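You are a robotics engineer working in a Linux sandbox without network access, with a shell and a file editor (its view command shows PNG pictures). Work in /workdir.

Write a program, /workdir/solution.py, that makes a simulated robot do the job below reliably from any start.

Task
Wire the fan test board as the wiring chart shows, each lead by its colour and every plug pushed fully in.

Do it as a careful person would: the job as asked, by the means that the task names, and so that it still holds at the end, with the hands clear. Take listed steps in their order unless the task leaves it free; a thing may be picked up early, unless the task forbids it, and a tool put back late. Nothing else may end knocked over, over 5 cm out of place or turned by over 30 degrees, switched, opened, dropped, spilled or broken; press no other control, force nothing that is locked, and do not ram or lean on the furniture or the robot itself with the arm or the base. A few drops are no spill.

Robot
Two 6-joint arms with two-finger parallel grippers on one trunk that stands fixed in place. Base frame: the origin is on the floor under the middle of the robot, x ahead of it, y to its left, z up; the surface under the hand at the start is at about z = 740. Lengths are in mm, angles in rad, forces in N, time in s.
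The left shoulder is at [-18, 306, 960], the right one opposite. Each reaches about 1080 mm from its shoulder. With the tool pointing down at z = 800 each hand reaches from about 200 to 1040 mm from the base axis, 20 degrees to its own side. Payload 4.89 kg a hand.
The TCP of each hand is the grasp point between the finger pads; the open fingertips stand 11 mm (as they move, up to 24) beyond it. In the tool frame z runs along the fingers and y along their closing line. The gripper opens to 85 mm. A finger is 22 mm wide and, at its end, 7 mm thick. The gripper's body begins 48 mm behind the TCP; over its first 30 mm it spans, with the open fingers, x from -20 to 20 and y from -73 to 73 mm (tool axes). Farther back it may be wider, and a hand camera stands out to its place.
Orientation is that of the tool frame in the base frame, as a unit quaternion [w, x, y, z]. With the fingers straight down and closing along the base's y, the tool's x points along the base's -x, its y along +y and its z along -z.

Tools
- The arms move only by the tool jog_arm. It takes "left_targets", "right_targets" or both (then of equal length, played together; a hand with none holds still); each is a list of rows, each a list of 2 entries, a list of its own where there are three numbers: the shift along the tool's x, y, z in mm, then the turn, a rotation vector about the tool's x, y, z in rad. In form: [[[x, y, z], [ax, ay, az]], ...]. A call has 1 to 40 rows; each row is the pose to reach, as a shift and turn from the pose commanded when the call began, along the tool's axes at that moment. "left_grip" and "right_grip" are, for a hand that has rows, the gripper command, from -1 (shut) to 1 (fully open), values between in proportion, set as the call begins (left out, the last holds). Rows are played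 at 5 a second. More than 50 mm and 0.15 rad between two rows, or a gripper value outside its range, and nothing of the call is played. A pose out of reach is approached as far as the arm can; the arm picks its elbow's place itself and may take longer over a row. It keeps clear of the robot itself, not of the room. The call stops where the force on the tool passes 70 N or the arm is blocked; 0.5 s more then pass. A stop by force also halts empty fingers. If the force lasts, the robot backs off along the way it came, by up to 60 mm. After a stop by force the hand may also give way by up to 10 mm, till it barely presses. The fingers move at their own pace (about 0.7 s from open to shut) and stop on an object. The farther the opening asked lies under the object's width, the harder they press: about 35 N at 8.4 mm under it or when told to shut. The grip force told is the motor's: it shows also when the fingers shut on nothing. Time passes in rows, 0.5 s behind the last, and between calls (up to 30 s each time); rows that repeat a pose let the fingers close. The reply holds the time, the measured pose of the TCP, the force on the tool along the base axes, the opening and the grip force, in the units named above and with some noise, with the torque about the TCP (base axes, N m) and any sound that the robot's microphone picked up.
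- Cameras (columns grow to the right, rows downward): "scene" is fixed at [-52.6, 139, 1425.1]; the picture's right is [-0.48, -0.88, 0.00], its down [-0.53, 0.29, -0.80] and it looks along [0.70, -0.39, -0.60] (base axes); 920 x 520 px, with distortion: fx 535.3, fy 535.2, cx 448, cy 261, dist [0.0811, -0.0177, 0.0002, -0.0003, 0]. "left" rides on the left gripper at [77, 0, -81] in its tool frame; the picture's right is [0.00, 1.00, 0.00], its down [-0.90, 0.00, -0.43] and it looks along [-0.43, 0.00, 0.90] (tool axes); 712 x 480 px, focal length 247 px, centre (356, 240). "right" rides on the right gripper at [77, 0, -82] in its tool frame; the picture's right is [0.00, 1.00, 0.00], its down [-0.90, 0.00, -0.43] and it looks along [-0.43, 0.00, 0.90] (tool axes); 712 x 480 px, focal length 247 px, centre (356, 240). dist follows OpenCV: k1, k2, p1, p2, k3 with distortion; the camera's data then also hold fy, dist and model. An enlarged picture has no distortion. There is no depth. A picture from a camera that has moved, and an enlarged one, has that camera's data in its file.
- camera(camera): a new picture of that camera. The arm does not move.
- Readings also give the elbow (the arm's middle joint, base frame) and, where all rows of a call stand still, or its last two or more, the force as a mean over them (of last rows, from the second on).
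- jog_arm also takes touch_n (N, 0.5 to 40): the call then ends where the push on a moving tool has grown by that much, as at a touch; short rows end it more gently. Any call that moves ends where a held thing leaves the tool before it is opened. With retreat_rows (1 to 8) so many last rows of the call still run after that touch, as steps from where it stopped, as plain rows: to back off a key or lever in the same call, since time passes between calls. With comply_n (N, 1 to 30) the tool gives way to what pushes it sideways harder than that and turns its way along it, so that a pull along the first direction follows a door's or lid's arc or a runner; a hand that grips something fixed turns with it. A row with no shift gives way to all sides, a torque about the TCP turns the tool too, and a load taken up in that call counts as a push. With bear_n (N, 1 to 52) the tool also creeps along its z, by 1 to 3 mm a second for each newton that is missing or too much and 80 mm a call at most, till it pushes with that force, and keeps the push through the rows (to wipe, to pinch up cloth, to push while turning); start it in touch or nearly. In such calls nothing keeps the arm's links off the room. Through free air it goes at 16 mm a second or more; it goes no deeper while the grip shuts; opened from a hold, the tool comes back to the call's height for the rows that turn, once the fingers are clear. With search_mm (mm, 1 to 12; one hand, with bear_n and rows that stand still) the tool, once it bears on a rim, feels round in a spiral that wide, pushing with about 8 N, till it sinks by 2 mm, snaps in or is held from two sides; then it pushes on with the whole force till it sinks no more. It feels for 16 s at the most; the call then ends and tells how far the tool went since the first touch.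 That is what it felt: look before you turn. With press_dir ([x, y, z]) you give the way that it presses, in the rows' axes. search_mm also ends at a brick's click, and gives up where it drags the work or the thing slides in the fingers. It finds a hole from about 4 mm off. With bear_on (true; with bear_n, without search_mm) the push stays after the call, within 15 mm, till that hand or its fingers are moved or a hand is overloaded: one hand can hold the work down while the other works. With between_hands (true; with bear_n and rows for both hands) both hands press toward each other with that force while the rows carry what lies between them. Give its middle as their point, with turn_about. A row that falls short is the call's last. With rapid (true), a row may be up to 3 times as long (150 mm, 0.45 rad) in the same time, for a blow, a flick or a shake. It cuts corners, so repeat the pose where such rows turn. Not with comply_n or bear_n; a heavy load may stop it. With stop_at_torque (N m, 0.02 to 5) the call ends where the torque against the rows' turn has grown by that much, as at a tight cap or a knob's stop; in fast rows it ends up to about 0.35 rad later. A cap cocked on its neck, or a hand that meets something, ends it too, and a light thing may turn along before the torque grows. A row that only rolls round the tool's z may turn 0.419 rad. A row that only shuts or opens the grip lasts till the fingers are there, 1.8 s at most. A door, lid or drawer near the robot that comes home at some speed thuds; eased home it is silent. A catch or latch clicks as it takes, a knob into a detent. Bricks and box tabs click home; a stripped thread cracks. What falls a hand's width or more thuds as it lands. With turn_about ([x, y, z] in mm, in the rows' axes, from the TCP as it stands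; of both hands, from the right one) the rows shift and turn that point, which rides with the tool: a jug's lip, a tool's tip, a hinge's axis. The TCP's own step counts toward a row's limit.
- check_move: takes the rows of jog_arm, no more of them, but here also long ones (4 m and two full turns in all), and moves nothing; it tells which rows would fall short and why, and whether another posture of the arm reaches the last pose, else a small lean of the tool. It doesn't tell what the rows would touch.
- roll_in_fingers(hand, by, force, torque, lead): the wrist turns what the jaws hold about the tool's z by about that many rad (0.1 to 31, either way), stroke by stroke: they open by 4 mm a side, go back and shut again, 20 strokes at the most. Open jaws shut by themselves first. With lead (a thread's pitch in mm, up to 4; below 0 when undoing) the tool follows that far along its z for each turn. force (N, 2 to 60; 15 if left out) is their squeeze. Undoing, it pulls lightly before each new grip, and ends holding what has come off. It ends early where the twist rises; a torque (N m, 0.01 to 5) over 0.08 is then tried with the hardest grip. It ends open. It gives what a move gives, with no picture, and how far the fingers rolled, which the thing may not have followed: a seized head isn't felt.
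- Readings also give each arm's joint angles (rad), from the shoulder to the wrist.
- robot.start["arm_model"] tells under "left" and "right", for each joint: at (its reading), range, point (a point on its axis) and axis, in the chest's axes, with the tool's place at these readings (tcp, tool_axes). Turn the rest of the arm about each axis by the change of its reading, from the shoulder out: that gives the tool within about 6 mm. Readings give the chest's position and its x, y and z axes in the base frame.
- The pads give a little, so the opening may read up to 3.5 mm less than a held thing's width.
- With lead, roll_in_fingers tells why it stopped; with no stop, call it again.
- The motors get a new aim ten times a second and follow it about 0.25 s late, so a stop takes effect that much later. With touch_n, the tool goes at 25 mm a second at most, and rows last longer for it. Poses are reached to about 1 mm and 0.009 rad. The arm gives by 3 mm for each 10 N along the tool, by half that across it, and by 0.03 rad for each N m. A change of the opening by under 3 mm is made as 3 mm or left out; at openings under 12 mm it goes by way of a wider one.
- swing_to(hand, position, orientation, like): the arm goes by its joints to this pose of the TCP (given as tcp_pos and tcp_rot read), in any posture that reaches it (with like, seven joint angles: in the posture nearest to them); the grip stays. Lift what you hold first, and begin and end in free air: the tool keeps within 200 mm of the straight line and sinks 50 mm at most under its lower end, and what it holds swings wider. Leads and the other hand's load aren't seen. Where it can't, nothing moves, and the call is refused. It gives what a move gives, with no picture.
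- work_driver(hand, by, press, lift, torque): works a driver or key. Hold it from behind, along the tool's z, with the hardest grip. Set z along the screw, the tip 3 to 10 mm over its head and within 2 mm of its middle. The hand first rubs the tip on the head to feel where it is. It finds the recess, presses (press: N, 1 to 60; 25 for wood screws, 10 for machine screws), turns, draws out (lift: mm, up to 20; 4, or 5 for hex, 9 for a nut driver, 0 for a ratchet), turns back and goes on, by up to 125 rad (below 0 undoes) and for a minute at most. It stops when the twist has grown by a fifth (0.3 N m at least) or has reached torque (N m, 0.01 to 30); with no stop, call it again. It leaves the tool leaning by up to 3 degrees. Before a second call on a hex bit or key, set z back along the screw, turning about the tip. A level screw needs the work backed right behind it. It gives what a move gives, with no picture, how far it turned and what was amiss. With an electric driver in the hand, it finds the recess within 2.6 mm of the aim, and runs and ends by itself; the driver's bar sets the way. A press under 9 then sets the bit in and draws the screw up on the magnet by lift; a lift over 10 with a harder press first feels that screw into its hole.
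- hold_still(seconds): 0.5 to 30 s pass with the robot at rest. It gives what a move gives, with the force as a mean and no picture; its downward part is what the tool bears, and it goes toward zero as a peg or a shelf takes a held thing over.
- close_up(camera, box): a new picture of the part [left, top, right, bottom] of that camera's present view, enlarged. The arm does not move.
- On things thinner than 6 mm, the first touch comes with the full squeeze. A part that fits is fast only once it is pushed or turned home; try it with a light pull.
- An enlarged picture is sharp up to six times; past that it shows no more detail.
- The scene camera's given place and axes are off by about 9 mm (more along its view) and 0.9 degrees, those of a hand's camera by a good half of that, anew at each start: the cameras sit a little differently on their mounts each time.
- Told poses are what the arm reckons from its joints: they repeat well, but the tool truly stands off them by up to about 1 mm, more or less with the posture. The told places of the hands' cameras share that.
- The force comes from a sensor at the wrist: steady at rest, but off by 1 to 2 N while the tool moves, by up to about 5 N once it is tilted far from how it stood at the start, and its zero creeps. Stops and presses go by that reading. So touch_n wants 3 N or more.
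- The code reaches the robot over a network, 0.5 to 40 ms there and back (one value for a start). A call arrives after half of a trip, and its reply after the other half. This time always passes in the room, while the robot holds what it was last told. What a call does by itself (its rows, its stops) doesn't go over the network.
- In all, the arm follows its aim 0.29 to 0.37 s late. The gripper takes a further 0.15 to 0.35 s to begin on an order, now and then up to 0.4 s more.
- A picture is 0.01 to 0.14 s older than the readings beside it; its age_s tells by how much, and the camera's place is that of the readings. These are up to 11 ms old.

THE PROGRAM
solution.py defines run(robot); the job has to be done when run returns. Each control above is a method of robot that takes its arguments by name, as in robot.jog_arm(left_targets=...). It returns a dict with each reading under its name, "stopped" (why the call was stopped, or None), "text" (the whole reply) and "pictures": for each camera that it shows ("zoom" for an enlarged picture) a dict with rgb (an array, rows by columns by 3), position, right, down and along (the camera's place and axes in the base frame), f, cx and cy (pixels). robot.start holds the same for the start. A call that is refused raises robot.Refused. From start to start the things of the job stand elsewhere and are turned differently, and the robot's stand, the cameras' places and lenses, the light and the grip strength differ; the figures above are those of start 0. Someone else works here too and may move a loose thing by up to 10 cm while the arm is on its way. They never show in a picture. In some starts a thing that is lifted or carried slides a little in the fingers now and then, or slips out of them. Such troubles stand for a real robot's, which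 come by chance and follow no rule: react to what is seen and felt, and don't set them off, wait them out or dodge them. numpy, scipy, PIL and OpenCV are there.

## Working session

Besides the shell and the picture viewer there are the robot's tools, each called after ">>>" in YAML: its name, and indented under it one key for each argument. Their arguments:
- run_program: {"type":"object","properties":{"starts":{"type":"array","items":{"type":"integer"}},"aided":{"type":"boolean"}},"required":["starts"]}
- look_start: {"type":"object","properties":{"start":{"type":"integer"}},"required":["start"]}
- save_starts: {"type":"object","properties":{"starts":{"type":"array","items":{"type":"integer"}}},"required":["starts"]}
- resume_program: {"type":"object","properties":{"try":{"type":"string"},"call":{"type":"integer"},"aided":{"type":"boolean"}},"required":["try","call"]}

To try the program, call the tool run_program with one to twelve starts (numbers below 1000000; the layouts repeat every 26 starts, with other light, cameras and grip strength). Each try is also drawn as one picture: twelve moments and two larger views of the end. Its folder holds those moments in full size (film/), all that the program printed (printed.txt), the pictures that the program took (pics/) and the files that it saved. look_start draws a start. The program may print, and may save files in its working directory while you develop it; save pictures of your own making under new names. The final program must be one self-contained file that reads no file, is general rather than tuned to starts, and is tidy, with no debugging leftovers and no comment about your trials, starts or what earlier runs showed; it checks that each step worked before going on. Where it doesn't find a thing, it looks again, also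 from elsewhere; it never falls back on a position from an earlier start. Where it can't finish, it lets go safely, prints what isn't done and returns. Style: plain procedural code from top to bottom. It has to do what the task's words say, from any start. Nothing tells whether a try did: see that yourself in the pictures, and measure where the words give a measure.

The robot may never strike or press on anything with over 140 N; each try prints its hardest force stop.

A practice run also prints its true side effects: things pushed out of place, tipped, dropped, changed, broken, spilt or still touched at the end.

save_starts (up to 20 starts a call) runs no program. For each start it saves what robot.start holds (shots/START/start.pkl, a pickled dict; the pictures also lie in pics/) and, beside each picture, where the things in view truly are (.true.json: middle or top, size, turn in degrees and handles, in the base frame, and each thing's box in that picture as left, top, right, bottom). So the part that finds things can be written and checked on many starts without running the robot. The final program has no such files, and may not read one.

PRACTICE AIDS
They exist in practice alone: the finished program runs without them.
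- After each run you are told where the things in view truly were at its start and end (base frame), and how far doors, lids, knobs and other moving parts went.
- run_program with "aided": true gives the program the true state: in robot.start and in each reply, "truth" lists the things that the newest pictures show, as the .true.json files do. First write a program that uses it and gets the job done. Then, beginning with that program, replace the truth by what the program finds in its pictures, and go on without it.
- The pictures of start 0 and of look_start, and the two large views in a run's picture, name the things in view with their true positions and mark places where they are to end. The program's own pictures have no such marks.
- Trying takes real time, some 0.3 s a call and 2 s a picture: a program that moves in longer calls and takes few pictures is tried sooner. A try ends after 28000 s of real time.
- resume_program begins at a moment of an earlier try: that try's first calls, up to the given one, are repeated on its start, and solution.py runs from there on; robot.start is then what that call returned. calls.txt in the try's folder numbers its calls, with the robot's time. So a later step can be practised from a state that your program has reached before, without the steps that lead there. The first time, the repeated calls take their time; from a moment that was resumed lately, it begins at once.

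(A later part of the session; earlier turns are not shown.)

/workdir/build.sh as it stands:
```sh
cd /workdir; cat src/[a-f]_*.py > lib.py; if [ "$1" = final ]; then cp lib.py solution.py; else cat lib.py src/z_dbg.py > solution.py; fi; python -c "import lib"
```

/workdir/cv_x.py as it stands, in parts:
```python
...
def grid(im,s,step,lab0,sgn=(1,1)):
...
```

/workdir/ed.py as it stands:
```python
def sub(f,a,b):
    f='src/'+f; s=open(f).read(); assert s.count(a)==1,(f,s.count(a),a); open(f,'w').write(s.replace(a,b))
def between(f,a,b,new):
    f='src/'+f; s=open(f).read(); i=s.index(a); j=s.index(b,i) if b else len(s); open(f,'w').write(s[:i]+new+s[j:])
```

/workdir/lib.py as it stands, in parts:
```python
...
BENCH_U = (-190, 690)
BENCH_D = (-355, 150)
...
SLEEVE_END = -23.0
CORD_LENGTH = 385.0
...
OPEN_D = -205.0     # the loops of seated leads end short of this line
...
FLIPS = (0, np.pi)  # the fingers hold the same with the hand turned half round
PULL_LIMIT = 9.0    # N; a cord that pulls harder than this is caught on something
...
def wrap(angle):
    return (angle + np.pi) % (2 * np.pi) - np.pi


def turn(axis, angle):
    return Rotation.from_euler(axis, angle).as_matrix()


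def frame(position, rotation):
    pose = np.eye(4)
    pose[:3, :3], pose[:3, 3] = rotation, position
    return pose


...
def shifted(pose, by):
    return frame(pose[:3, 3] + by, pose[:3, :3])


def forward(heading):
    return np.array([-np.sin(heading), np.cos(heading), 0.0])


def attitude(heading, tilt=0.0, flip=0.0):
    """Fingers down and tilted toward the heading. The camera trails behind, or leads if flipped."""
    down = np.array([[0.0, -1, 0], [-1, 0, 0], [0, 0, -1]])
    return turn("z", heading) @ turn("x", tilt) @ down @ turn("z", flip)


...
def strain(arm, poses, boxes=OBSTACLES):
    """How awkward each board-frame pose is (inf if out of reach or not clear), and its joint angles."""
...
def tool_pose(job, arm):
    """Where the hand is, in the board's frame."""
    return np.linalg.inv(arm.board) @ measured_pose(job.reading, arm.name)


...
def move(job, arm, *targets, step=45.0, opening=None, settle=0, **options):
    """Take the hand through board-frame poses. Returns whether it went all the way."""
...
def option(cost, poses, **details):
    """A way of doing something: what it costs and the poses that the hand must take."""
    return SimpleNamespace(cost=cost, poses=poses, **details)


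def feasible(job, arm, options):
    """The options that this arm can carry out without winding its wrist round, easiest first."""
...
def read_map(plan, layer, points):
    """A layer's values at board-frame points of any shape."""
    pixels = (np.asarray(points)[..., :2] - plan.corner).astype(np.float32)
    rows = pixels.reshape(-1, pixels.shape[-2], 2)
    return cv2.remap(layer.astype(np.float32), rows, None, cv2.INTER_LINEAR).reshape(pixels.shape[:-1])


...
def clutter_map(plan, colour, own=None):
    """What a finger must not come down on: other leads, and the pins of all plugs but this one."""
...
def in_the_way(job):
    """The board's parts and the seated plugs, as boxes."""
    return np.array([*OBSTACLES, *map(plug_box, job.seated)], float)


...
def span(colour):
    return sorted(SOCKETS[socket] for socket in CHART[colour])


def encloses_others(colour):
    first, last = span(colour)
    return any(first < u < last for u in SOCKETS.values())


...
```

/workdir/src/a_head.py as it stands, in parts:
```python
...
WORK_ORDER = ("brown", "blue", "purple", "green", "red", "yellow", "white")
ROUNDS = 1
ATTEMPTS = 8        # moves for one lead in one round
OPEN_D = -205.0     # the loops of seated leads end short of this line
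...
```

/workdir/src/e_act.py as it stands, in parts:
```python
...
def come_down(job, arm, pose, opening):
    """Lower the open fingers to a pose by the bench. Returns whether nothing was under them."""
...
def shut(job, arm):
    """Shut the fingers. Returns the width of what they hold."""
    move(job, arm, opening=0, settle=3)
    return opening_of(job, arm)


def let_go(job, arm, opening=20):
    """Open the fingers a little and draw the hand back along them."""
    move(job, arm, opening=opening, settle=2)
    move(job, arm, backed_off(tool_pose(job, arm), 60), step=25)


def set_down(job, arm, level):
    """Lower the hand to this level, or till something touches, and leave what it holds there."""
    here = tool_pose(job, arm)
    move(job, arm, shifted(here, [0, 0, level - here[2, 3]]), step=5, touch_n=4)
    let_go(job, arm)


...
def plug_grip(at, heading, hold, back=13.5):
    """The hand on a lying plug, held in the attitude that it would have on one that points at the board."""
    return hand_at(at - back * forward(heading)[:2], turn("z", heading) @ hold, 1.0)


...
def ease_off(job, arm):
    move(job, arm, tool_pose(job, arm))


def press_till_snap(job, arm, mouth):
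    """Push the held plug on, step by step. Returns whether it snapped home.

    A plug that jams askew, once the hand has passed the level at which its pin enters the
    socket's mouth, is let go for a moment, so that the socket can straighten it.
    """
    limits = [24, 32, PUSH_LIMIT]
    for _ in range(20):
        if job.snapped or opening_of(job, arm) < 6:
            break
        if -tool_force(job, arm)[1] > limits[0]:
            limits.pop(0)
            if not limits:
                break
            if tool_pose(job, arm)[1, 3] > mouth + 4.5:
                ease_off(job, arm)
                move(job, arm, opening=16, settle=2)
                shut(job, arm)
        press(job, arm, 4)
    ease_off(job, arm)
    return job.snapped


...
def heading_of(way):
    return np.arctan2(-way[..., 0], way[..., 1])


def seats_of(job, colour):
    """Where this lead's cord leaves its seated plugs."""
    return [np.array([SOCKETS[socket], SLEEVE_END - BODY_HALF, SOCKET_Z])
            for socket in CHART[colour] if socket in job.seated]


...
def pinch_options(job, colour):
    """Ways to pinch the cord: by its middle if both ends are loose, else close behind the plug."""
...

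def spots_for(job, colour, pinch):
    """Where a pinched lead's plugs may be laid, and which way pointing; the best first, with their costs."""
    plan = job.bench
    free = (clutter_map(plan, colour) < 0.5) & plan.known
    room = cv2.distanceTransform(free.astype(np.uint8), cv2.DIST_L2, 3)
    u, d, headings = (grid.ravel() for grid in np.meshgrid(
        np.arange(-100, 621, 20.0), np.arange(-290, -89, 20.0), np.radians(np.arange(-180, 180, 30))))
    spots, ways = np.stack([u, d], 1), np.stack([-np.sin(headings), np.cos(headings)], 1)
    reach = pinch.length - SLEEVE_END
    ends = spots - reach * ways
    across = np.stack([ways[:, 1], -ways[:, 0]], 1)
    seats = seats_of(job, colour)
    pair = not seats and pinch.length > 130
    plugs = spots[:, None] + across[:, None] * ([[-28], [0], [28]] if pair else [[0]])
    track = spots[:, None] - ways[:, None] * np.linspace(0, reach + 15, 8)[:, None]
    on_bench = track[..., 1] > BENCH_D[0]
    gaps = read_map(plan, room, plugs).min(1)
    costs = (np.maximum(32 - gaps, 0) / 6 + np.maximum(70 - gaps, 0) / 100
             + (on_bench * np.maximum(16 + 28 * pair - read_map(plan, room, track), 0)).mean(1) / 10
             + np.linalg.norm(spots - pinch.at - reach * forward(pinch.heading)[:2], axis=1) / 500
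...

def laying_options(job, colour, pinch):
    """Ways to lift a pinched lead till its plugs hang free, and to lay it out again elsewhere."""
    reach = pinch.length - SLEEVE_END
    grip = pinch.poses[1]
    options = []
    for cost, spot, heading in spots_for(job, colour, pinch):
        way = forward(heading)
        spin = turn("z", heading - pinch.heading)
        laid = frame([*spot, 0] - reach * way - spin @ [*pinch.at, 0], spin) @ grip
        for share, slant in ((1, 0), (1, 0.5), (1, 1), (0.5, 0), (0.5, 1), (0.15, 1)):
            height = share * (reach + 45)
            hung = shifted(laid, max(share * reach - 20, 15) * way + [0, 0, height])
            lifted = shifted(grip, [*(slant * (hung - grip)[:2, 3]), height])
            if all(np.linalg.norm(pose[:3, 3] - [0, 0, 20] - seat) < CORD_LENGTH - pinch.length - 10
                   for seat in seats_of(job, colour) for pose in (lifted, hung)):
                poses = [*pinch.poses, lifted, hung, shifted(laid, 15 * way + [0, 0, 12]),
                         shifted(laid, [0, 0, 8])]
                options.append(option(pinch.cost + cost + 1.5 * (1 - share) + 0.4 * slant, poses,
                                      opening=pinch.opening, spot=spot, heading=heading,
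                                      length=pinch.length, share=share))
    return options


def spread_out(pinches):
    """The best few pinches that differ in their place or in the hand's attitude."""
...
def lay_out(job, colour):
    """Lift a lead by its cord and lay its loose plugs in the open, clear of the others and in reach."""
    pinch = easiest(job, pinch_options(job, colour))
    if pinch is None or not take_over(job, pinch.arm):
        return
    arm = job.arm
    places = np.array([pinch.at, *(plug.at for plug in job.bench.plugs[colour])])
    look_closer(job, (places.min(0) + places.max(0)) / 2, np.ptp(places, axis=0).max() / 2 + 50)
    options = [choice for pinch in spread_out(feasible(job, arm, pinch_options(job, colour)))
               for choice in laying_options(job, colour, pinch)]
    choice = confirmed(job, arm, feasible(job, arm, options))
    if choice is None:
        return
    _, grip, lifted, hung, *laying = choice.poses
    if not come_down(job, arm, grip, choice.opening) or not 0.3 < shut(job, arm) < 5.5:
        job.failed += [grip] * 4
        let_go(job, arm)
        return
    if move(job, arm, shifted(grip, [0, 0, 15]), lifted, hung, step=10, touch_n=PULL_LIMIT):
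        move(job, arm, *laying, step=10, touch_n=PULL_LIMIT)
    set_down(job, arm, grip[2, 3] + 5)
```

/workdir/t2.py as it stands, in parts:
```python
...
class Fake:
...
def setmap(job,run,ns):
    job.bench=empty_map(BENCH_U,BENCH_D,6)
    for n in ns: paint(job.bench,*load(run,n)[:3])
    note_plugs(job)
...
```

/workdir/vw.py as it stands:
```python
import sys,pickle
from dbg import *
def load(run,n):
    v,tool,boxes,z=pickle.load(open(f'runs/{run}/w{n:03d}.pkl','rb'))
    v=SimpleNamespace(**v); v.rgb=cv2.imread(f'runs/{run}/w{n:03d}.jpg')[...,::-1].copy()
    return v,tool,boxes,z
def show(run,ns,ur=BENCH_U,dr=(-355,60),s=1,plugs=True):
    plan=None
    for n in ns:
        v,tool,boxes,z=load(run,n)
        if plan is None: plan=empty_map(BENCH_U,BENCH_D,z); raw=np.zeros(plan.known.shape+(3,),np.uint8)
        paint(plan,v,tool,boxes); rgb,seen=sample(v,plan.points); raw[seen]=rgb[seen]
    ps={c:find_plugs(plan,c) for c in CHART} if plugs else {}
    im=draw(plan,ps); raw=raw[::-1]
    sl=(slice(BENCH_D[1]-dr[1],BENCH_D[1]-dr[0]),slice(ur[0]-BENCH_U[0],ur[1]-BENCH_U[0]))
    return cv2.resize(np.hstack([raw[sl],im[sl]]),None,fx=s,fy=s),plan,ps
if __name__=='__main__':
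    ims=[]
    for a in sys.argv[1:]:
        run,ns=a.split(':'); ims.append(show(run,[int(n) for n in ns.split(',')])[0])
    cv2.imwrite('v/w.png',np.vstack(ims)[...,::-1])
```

View /workdir/v/w.png

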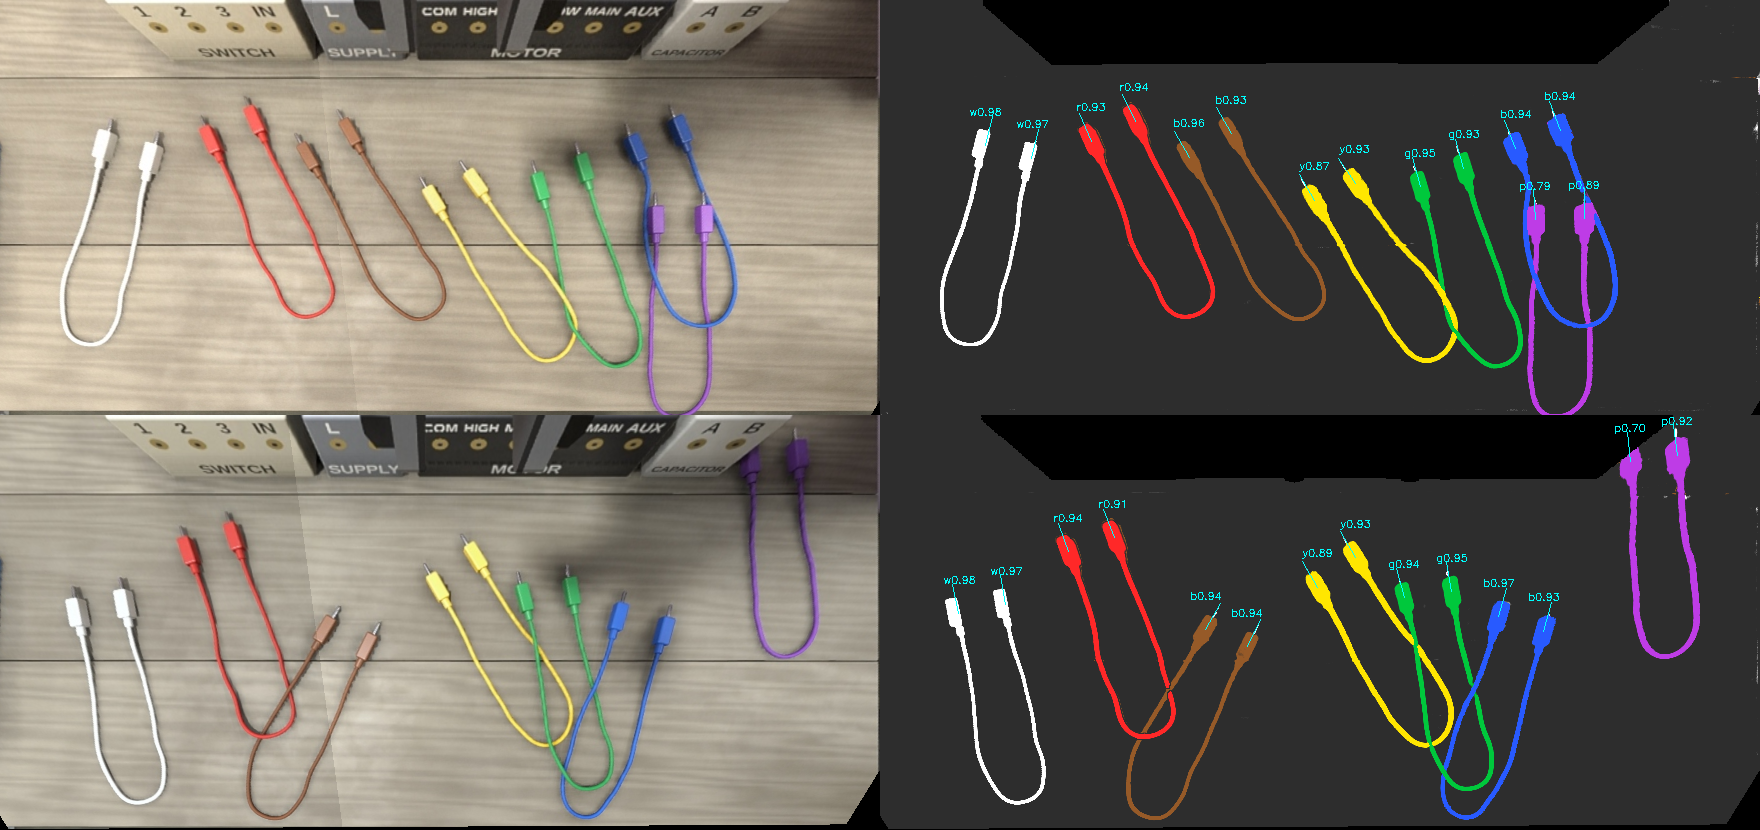

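```bash
cd /workdir; cp -r src old/src_015; cat > /tmp/e1.py <<'EOF'
from ed import *
between('e_act.py','def spots_for','def laying_options','''def room_map(job, colour):
    """How far each place of the bench lies from the other leads."""
    free = (clutter_map(job.bench, colour) < 0.5) & job.bench.known
    return cv2.distanceTransform(free.astype(np.uint8), cv2.DIST_L2, 3)


def spot_costs(job, colour, spots, headings, gaps):
    """How ill it suits a plug to lie at these spots, with these gaps to the other leads."""
    u, d = spots.T
    costs = np.maximum(32 - gaps, 0) / 6 + np.maximum(70 - gaps, 0) / 100 + np.maximum(-260 - d, 0) / 30
    too_near = np.maximum(d - OPEN_D + 25, 0)
    if seats_of(job, colour):
        return costs + encloses_others(colour) * too_near / 100
    return costs + too_near / 25 + 0.8 * np.abs(headings) + np.abs(u - np.mean(span(colour))) / 250


def reach_costs(job, spots, headings):
    """How awkward it would be to pick plugs up that lie like this."""
    grips = [plug_grip(spot, heading, attitude(0, 0.35, flip))
             for spot, heading in zip(spots, headings) for flip in FLIPS]
    return np.minimum(strain(job.arm, grips, in_the_way(job))[0].reshape(-1, 2).min(1), 3)


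def trail(plug, start, ends):
    """A plug's track and last heading, as its cord is drawn from one place to each of the ends."""
    length = 1.05 * np.linalg.norm(plug - start)
    track = [np.tile(plug, (len(ends), 1))]
    for part in np.linspace(0.05, 1, 20):
        hand = start + part * (ends - start)
        gap = track[-1] - hand
        track.append(hand + gap * length / np.maximum(np.linalg.norm(gap, axis=1, keepdims=True), length))
    return np.stack(track, 1), heading_of(gap)


def dragging_options(job, colour, pinch):
    """Ways to draw a loose lead over the bench by its bend, with the plugs trailing."""
    plugs = [plug.at for plug in job.bench.plugs[colour]]
    if not plugs or seats_of(job, colour) or pinch.length < 70:
        return []
    ends = np.array([end for end in product(range(-150, 651, 20), range(-470, -199, 15))
                     if np.linalg.norm(end - pinch.at) > 30], float)
    room = room_map(job, colour)
    trails = [trail(plug, pinch.at, ends) for plug in plugs]
    costs = np.linalg.norm(ends - pinch.at, axis=1) / 500
    spins = 0
    for plug, (track, headings) in zip(plugs, trails):
        gaps = read_map(job.bench, room, track)
        costs += (spot_costs(job, colour, track[:, -1], headings, gaps[:, -1])
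                  + np.maximum(12 - gaps, 0).mean(1) / 5
                  + 2 * (np.linalg.norm(track[:, -1] - plug, axis=1) < 20)) / len(plugs)
        spins = spins + wrap(headings - heading_of(plug - pinch.at)) / len(plugs)
    if len(plugs) == 2:
        costs += np.maximum(30 - np.linalg.norm(trails[0][0][:, -1] - trails[1][0][:, -1], axis=1), 0) / 12
    best = np.argsort(costs)[:60]
    costs[best] += np.mean([reach_costs(job, track[best, -1], headings[best]) for track, headings in trails], 0)
    options = []
    for k, part in product(best, (1, 0.5, 0)):
        spin = turn("z", part * spins[k])
        drawn = frame([*ends[k], 0] - spin @ [*pinch.at, 0], spin) @ pinch.poses[1]
        options.append(option(pinch.cost + costs[k] + 0.3 * (1 - part) * abs(spins[k]),
                              [*pinch.poses, shifted(drawn, [0, 0, 20]), shifted(drawn, [0, 0, 8])],
                              opening=pinch.opening, spot=trails[0][0][k, -1], heading=trails[0][1][k],
                              length=pinch.length, share=0))
    return options


def spots_for(job, colour, pinch, reach):
    """Where a lifted lead's plugs may be laid, and which way pointing; the best first, with their costs."""
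    room = room_map(job, colour)
    u, d, headings = (grid.ravel() for grid in np.meshgrid(
        np.arange(-100, 621, 20.0), np.arange(-290, -89, 20.0), np.radians(np.arange(-180, 180, 30))))
    spots, ways = np.stack([u, d], 1), np.stack([-np.sin(headings), np.cos(headings)], 1)
    ends = spots - reach * ways
    across = np.stack([ways[:, 1], -ways[:, 0]], 1)
    seats = seats_of(job, colour)
    pair = not seats and pinch.length > 130
    plugs = spots[:, None] + across[:, None] * ([[-28], [0], [28]] if pair else [[0]])
    track = spots[:, None] - ways[:, None] * np.linspace(0, reach + 15, 8)[:, None]
    crowding = np.maximum(16 + 28 * pair - read_map(job.bench, room, track), 0)
    costs = (spot_costs(job, colour, spots, headings, read_map(job.bench, room, plugs).min(1))
             + (crowding * (track[..., 1] > BENCH_D[0])).mean(1) / 10
             + np.linalg.norm(spots - pinch.at - reach * forward(pinch.heading)[:2], axis=1) / 500
             + 0.3 * np.abs(wrap(headings - pinch.heading)) + 1.2 * pair)
    allowed = (ends[:, 1] > (-470 if pair else -320)) & (ends[:, 1] < -75)
    allowed &= (ends[:, 0] > BENCH_U[0] + 30) & (ends[:, 0] < BENCH_U[1] - 30)
    for seat in seats:
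        allowed &= np.linalg.norm(ends - seat[:2], axis=1) < CORD_LENGTH - pinch.length - 35
    best = [k for k in np.argsort(costs) if allowed[k]][:150]
    if best:
        costs[best] += reach_costs(job, spots[best], headings[best])
    return [(costs[k], spots[k], headings[k]) for k in sorted(best, key=costs.__getitem__)[:40]]


''')
sub('e_act.py','''    reach = pinch.length - SLEEVE_END
    grip = pinch.poses[1]
    options = []
    for cost, spot, heading in spots_for(job, colour, pinch):''','''    hanging = pinch.length - SLEEVE_END
    reach = min(hanging, 180)
    grip = pinch.poses[1]
    options = []
    for cost, spot, heading in spots_for(job, colour, pinch, reach):''')
sub('e_act.py','height = share * (reach + 45)','height = share * (hanging + 45)')
sub('e_act.py','''               for choice in laying_options(job, colour, pinch)]''','''               for choice in dragging_options(job, colour, pinch) + laying_options(job, colour, pinch)]''')
between('e_act.py','    _, grip, lifted, hung, *laying = choice.poses',None,'''    _, grip, *way = choice.poses
    width = shut(job, arm) if come_down(job, arm, grip, choice.opening) else np.inf
    if not 0.3 < width < 5.5:
        job.failed += [grip] * 4
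    if width < 5.5:
        move(job, arm, shifted(grip, [0, 0, 18]), *way, step=10, touch_n=PULL_LIMIT)
        set_down(job, arm, grip[2, 3] + 5)
    else:
        let_go(job, arm)
''')
sub('e_act.py','''    """Lift a lead by its cord and lay its loose plugs in the open, clear of the others and in reach."""''','''    """Move a lead by its cord, so that its loose plugs lie in the open, clear of the others and in reach."""''')
sub('e_act.py','''            if tool_pose(job, arm)[1, 3] > mouth + 4.5:
                ease_off(job, arm)
                move(job, arm, opening=16, settle=2)
                shut(job, arm)
''','''            depth = tool_pose(job, arm)[1, 3] - mouth
            if depth > 4.5:
                ease_off(job, arm)
                move(job, arm, opening=16, settle=2)
                move(job, arm, shifted(tool_pose(job, arm), [0, min(6.5 - depth, 0), 0]))
                shut(job, arm)
''')
EOF
python /tmp/e1.py && sh build.sh && cat > t3.py <<'EOF'
from t2 import *
import glob
def job_of(run,c):
    d,pics=pickle.load(open(f'runs/{run}/c{c:04d}.pkl','rb'))
    job=SimpleNamespace(**d); job.robot=Fake(); return job
def lay(job,c):
    t=time.time(); ps=spread_out(feasible(job,job.arm,pinch_options(job,c)))
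    for nm,f in (('drag',dragging_options),('lift',laying_options)):
        o=feasible(job,job.arm,[x for p in ps for x in f(job,c,p)]); r=o[0] if o else None
        print('  ',c,[np.round(p.at).tolist() for p in job.bench.plugs[c]],nm,len(o),r and (r.length,r.share,np.round(r.spot),round(np.degrees(r.heading)),round(r.cost,2)),'%.1fs'%(time.time()-t))
if __name__=='__main__':
  for run in ('013_start5','013_start16','013_start14','013_start10','013_start2'):
    L=open(f'runs/{run}/log.txt').read().split('\n')
    for i,l in enumerate(L):
        m=re.search(r'LAY (\w+) \[.*\(.*\(',l)
        if m:
            s=[x for x in L[:i] if 'survey' in x][-1]; c,w=map(int,re.search(r'c(\d+) w(\d+)',s).groups())
            job=job_of(run,c); setmap(job,run,(w-1,w)); print(run,l[:7]); lay(job,m[1])
EOF
timeout 550 python t3.py 2>&1 | paste - - - | sed 's/  */ /g; s/array//g; s/np.float64//g; s/\.0\b//g' | cut -c1-260
```

```text
013_start5 26 	 red [[65, -62], [21, -82]] drag 490 (195, 0, ([ 128., -229.]), 23, (2.1)) 2.1s	 red [[65, -62], [21, -82]] lift 828 (195, 1, ([ 120., -250.]), 0, (2.49)) 4.0s
013_start5 154.5 	 yellow [[285, -124], [244, -141]] drag 743 (195, 0, ([ 299., -237.]), -2, (0.89)) 1.5s	 yellow [[285, -124], [244, -141]] lift 1113 (195, 1, ([ 260., -230.]), 0, (1.95)) 2.6s
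013_start5 210.5 	 green [[403, -143], [272, -279]] drag 957 (145, 0, ([ 428., -232.]), 19, (3.4)) 1.7s	 green [[403, -143], [272, -279]] lift 1356 (145, 1, ([ 380., -250.]), 0, (2.9)) 2.9s
013_start5 234.4 	 green [[404, -143], [272, -279]] drag 964 (145, 0, ([ 428., -231.]), 19, (3.3)) 1.6s	 green [[404, -143], [272, -279]] lift 1356 (145, 1, ([ 380., -250.]), 0, (2.82)) 2.8s
013_start5 280.1 	 purple [[514, -159], [465, -160]] drag 1046 (155, 0, ([ 351., -257.]), -75, (4.19)) 1.0s	 purple [[514, -159], [465, -160]] lift 1328 (155, 1, ([ 620., -250.]), 0, (3.24)) 2.0s
013_start5 769.8 	 white [[-85, -86], [-39, -99]] drag 298 (175, 0, ([ -7., -238.]), 41, (4.72)) 1.7s	 white [[-85, -86], [-39, -99]] lift 1061 (25, 1, ([ 180., -250.]), 0, (3.42)) 2.9s
013_start16 103.1 	 yellow [[285, -83], [247, -113]] drag 826 (145, 0, ([ 289., -236.]), -6, (2.06)) 1.6s	 yellow [[285, -83], [247, -113]] lift 1313 (145, 1, ([ 220., -230.]), 0, (2.72)) 3.0s
013_start16 152.8 	 green [[334, -125], [381, -117]] drag 1046 (195, 0, ([ 326., -236.]), -15, (1.76)) 1.4s	 green [[334, -125], [381, -117]] lift 1341 (125, 1, ([ 520., -230.]), 60, (2.55)) 2.3s
013_start16 508.6 	 red [[-2, -77], [44, -63]] drag 235 (205, 0, ([ 157., -262.]), 46, (3.41)) 2.1s	 red [[-2, -77], [44, -63]] lift 1092 (195, 1, ([ 360., -250.]), 0, (3.56)) 3.6s
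013_start16 763.9 	 white [[-65, -130], [-112, -139]] drag 104 (215, 0, ([ -37., -226.]), 20, (6.72)) 1.4s	 white [[-65, -130], [-112, -139]] lift 200 (215, 1, ([ 180., -250.]), 0, (4.84)) 2.0s
013_start14 88.5 	 yellow [[286, -71], [238, -67]] drag 922 (195, 0, ([ 258., -231.]), -8, (1.41)) 1.4s	 yellow [[286, -71], [238, -67]] lift 1248 (195, 1, ([ 220., -250.]), 0, (2.23)) 2.2s
013_start14 138.5 	 green [[419, -41], [375, -59]] drag 791 (185, 0, ([ 336., -233.]), -38, (3.53)) 1.3s	 green [[419, -41], [375, -59]] lift 816 (185, 1, ([ 140., -250.]), 0, (3.68)) 2.4s
013_start14 355.6 	 red [[55, -127], [14, -102]] drag 1001 (195, 0, ([ 30., -243.]), 0, (1.96)) 1.5s	 red [[55, -127], [14, -102]] lift 1164 (195, 1, ([ 40., -230.]), 0, (2.43)) 2.6s
013_start14 409 	 green [[146, -311], [98, -298]] drag 0 None 0.0s	 green [[146, -311], [98, -298]] lift 1064 (25, 1, ([ 360., -250.]), 0, (2.76)) 1.1s
013_start14 579.5 	 white [[-55, -30], [-96, -6]] drag 953 (205, 0, ([ -92., -234.]), 1, (2.95)) 1.7s	 white [[-55, -30], [-96, -6]] lift 1257 (205, 1, ([ 160., -250.]), 0, (2.72)) 2.7s
013_start10 26.1 	 yellow [[297, -122], [250, -114]] drag 1004 (215, 0, ([ 306., -234.]), 13, (2.21)) 1.8s	 yellow [[297, -122], [250, -114]] lift 1211 (215, 1, ([ 300., -270.]), 0, (3.81)) 3.0s
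013_start10 168.2 	 green [[381, -54], [333, -57]] drag 1016 (195, 0, ([ 388., -231.]), 6, (1.83)) 1.6s	 green [[381, -54], [333, -57]] lift 1219 (195, 1, ([ 400., -250.]), 0, (2.11)) 2.7s
013_start10 727.6 	 yellow [[233, -211], [216, -244]] drag 857 (145, 0, ([ 220., -265.]), -3, (2.36)) 1.7s	 yellow [[233, -211], [216, -244]] lift 1276 (75, 1, ([ 160., -230.]), 30, (2.39)) 3.4s
013_start10 903.4 	 white [[-44, -82], [-91, -89]] drag 287 (185, 0, ([ -12., -227.]), 17, (5.85)) 2.2s	 white [[-44, -82], [-91, -89]] lift 1035 (185, 1, ([ 180., -250.]), 0, (3.01)) 3.7s
013_start10 1031.1 	 white [[318, -279], [254, -197]] drag 690 (135, 0, ([ 305., -296.]), -30, (2.42)) 1.1s	 white [[318, -279], [254, -197]] lift 1310 (45, 1, ([ 200., -250.]), 0, (2)) 2.6s
013_start10 1140.5 	 white [[235, -259], [289, -254]] drag 859 (175, 0, ([ 256., -270.]), 61, (2.25)) 2.0s	 white [[235, -259], [289, -254]] lift 986 (175, 1, ([ 380., -250.]), 0, (2.99)) 4.2s
013_start2 26.4 	 red [[71, -167], [28, -190]] drag 548 (155, 0, ([ 116., -232.]), 38, (2.51)) 1.8s	 red [[71, -167], [28, -190]] lift 657 (155, 1, ([ 100., -230.]), 30, (4.09)) 3.7s
013_start2 146.7 	 yellow [[290, -76], [243, -75]] drag 664 (195, 0, ([ 271., -230.]), -6, (1.58)) 1.9s	 yellow [[290, -76], [243, -75]] lift 1020 (205, 1, ([ 220., -250.]), 0, (2)) 3.5s
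013_start2 200.8 	 green [[326, -118], [375, -118]] drag 1080 (195, 0, ([ 342., -232.]), 8, (0.91)) 1.5s	 green [[326, -118], [375, -118]] lift 1368 (195, 1, ([ 360., -230.]), 0, (1.9)) 2.3s
013_start2 431 	 green [[403, -265], [376, -281]] drag 0 None 0.2s	 green [[403, -265], [376, -281]] lift 1440 (45, 1, ([ 460., -250.]), 0, (1.99)) 1.1s
013_start2 551.2 	 red [[75, -251]] drag 0 None 0.2s	 red [[75, -251]] lift 1134 (55, 1, ([ 180., -250.]), 30, (3.03)) 2.1s
013_start2 788.1 	 red [[337, -288], [314, -278]] drag 0 None 0.2s	 red [[337, -288], [314, -278]] lift 1014 (35, 1, ([ 160., -250.]), 0, (3.47)) 2.5s
013_start2 973.2 	 red [[136, -227], [244, -200]] drag 253 (115, 0, ([ 376., -269.]), 95, (4.26)) 2.3s	 red [[136, -227], [244, -200]] lift 1230 (85, 1, ([ 100., -250.]), 60, (2.93)) 4.8s
013_start2 1019.1 	 yellow [[240, -264]] drag 0 None 0.1s	 yellow [[240, -264]] lift 1284 (55, 1, ([ 300., -230.]), 0, (3.97)) 1.5s
013_start2 1159.7 	 white [[-85, -50], [-37, -51]] drag 355 (185, 0, ([ 16., -234.]), 40, (5.15)) 2.9s	 white [[-85, -50], [-37, -51]] lift 1030 (185, 1, ([ 240., -250.]), 0, (3.23)) 5.2s
```

```bash
cd /workdir; python - <<'EOF'
from ed import *
sub('a_head.py','ROUNDS = 1','ROUNDS = 2')
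sub('a_head.py','ATTEMPTS = 8 ','ATTEMPTS = 10')
EOF
sh build.sh
```

```text
(no output)
```

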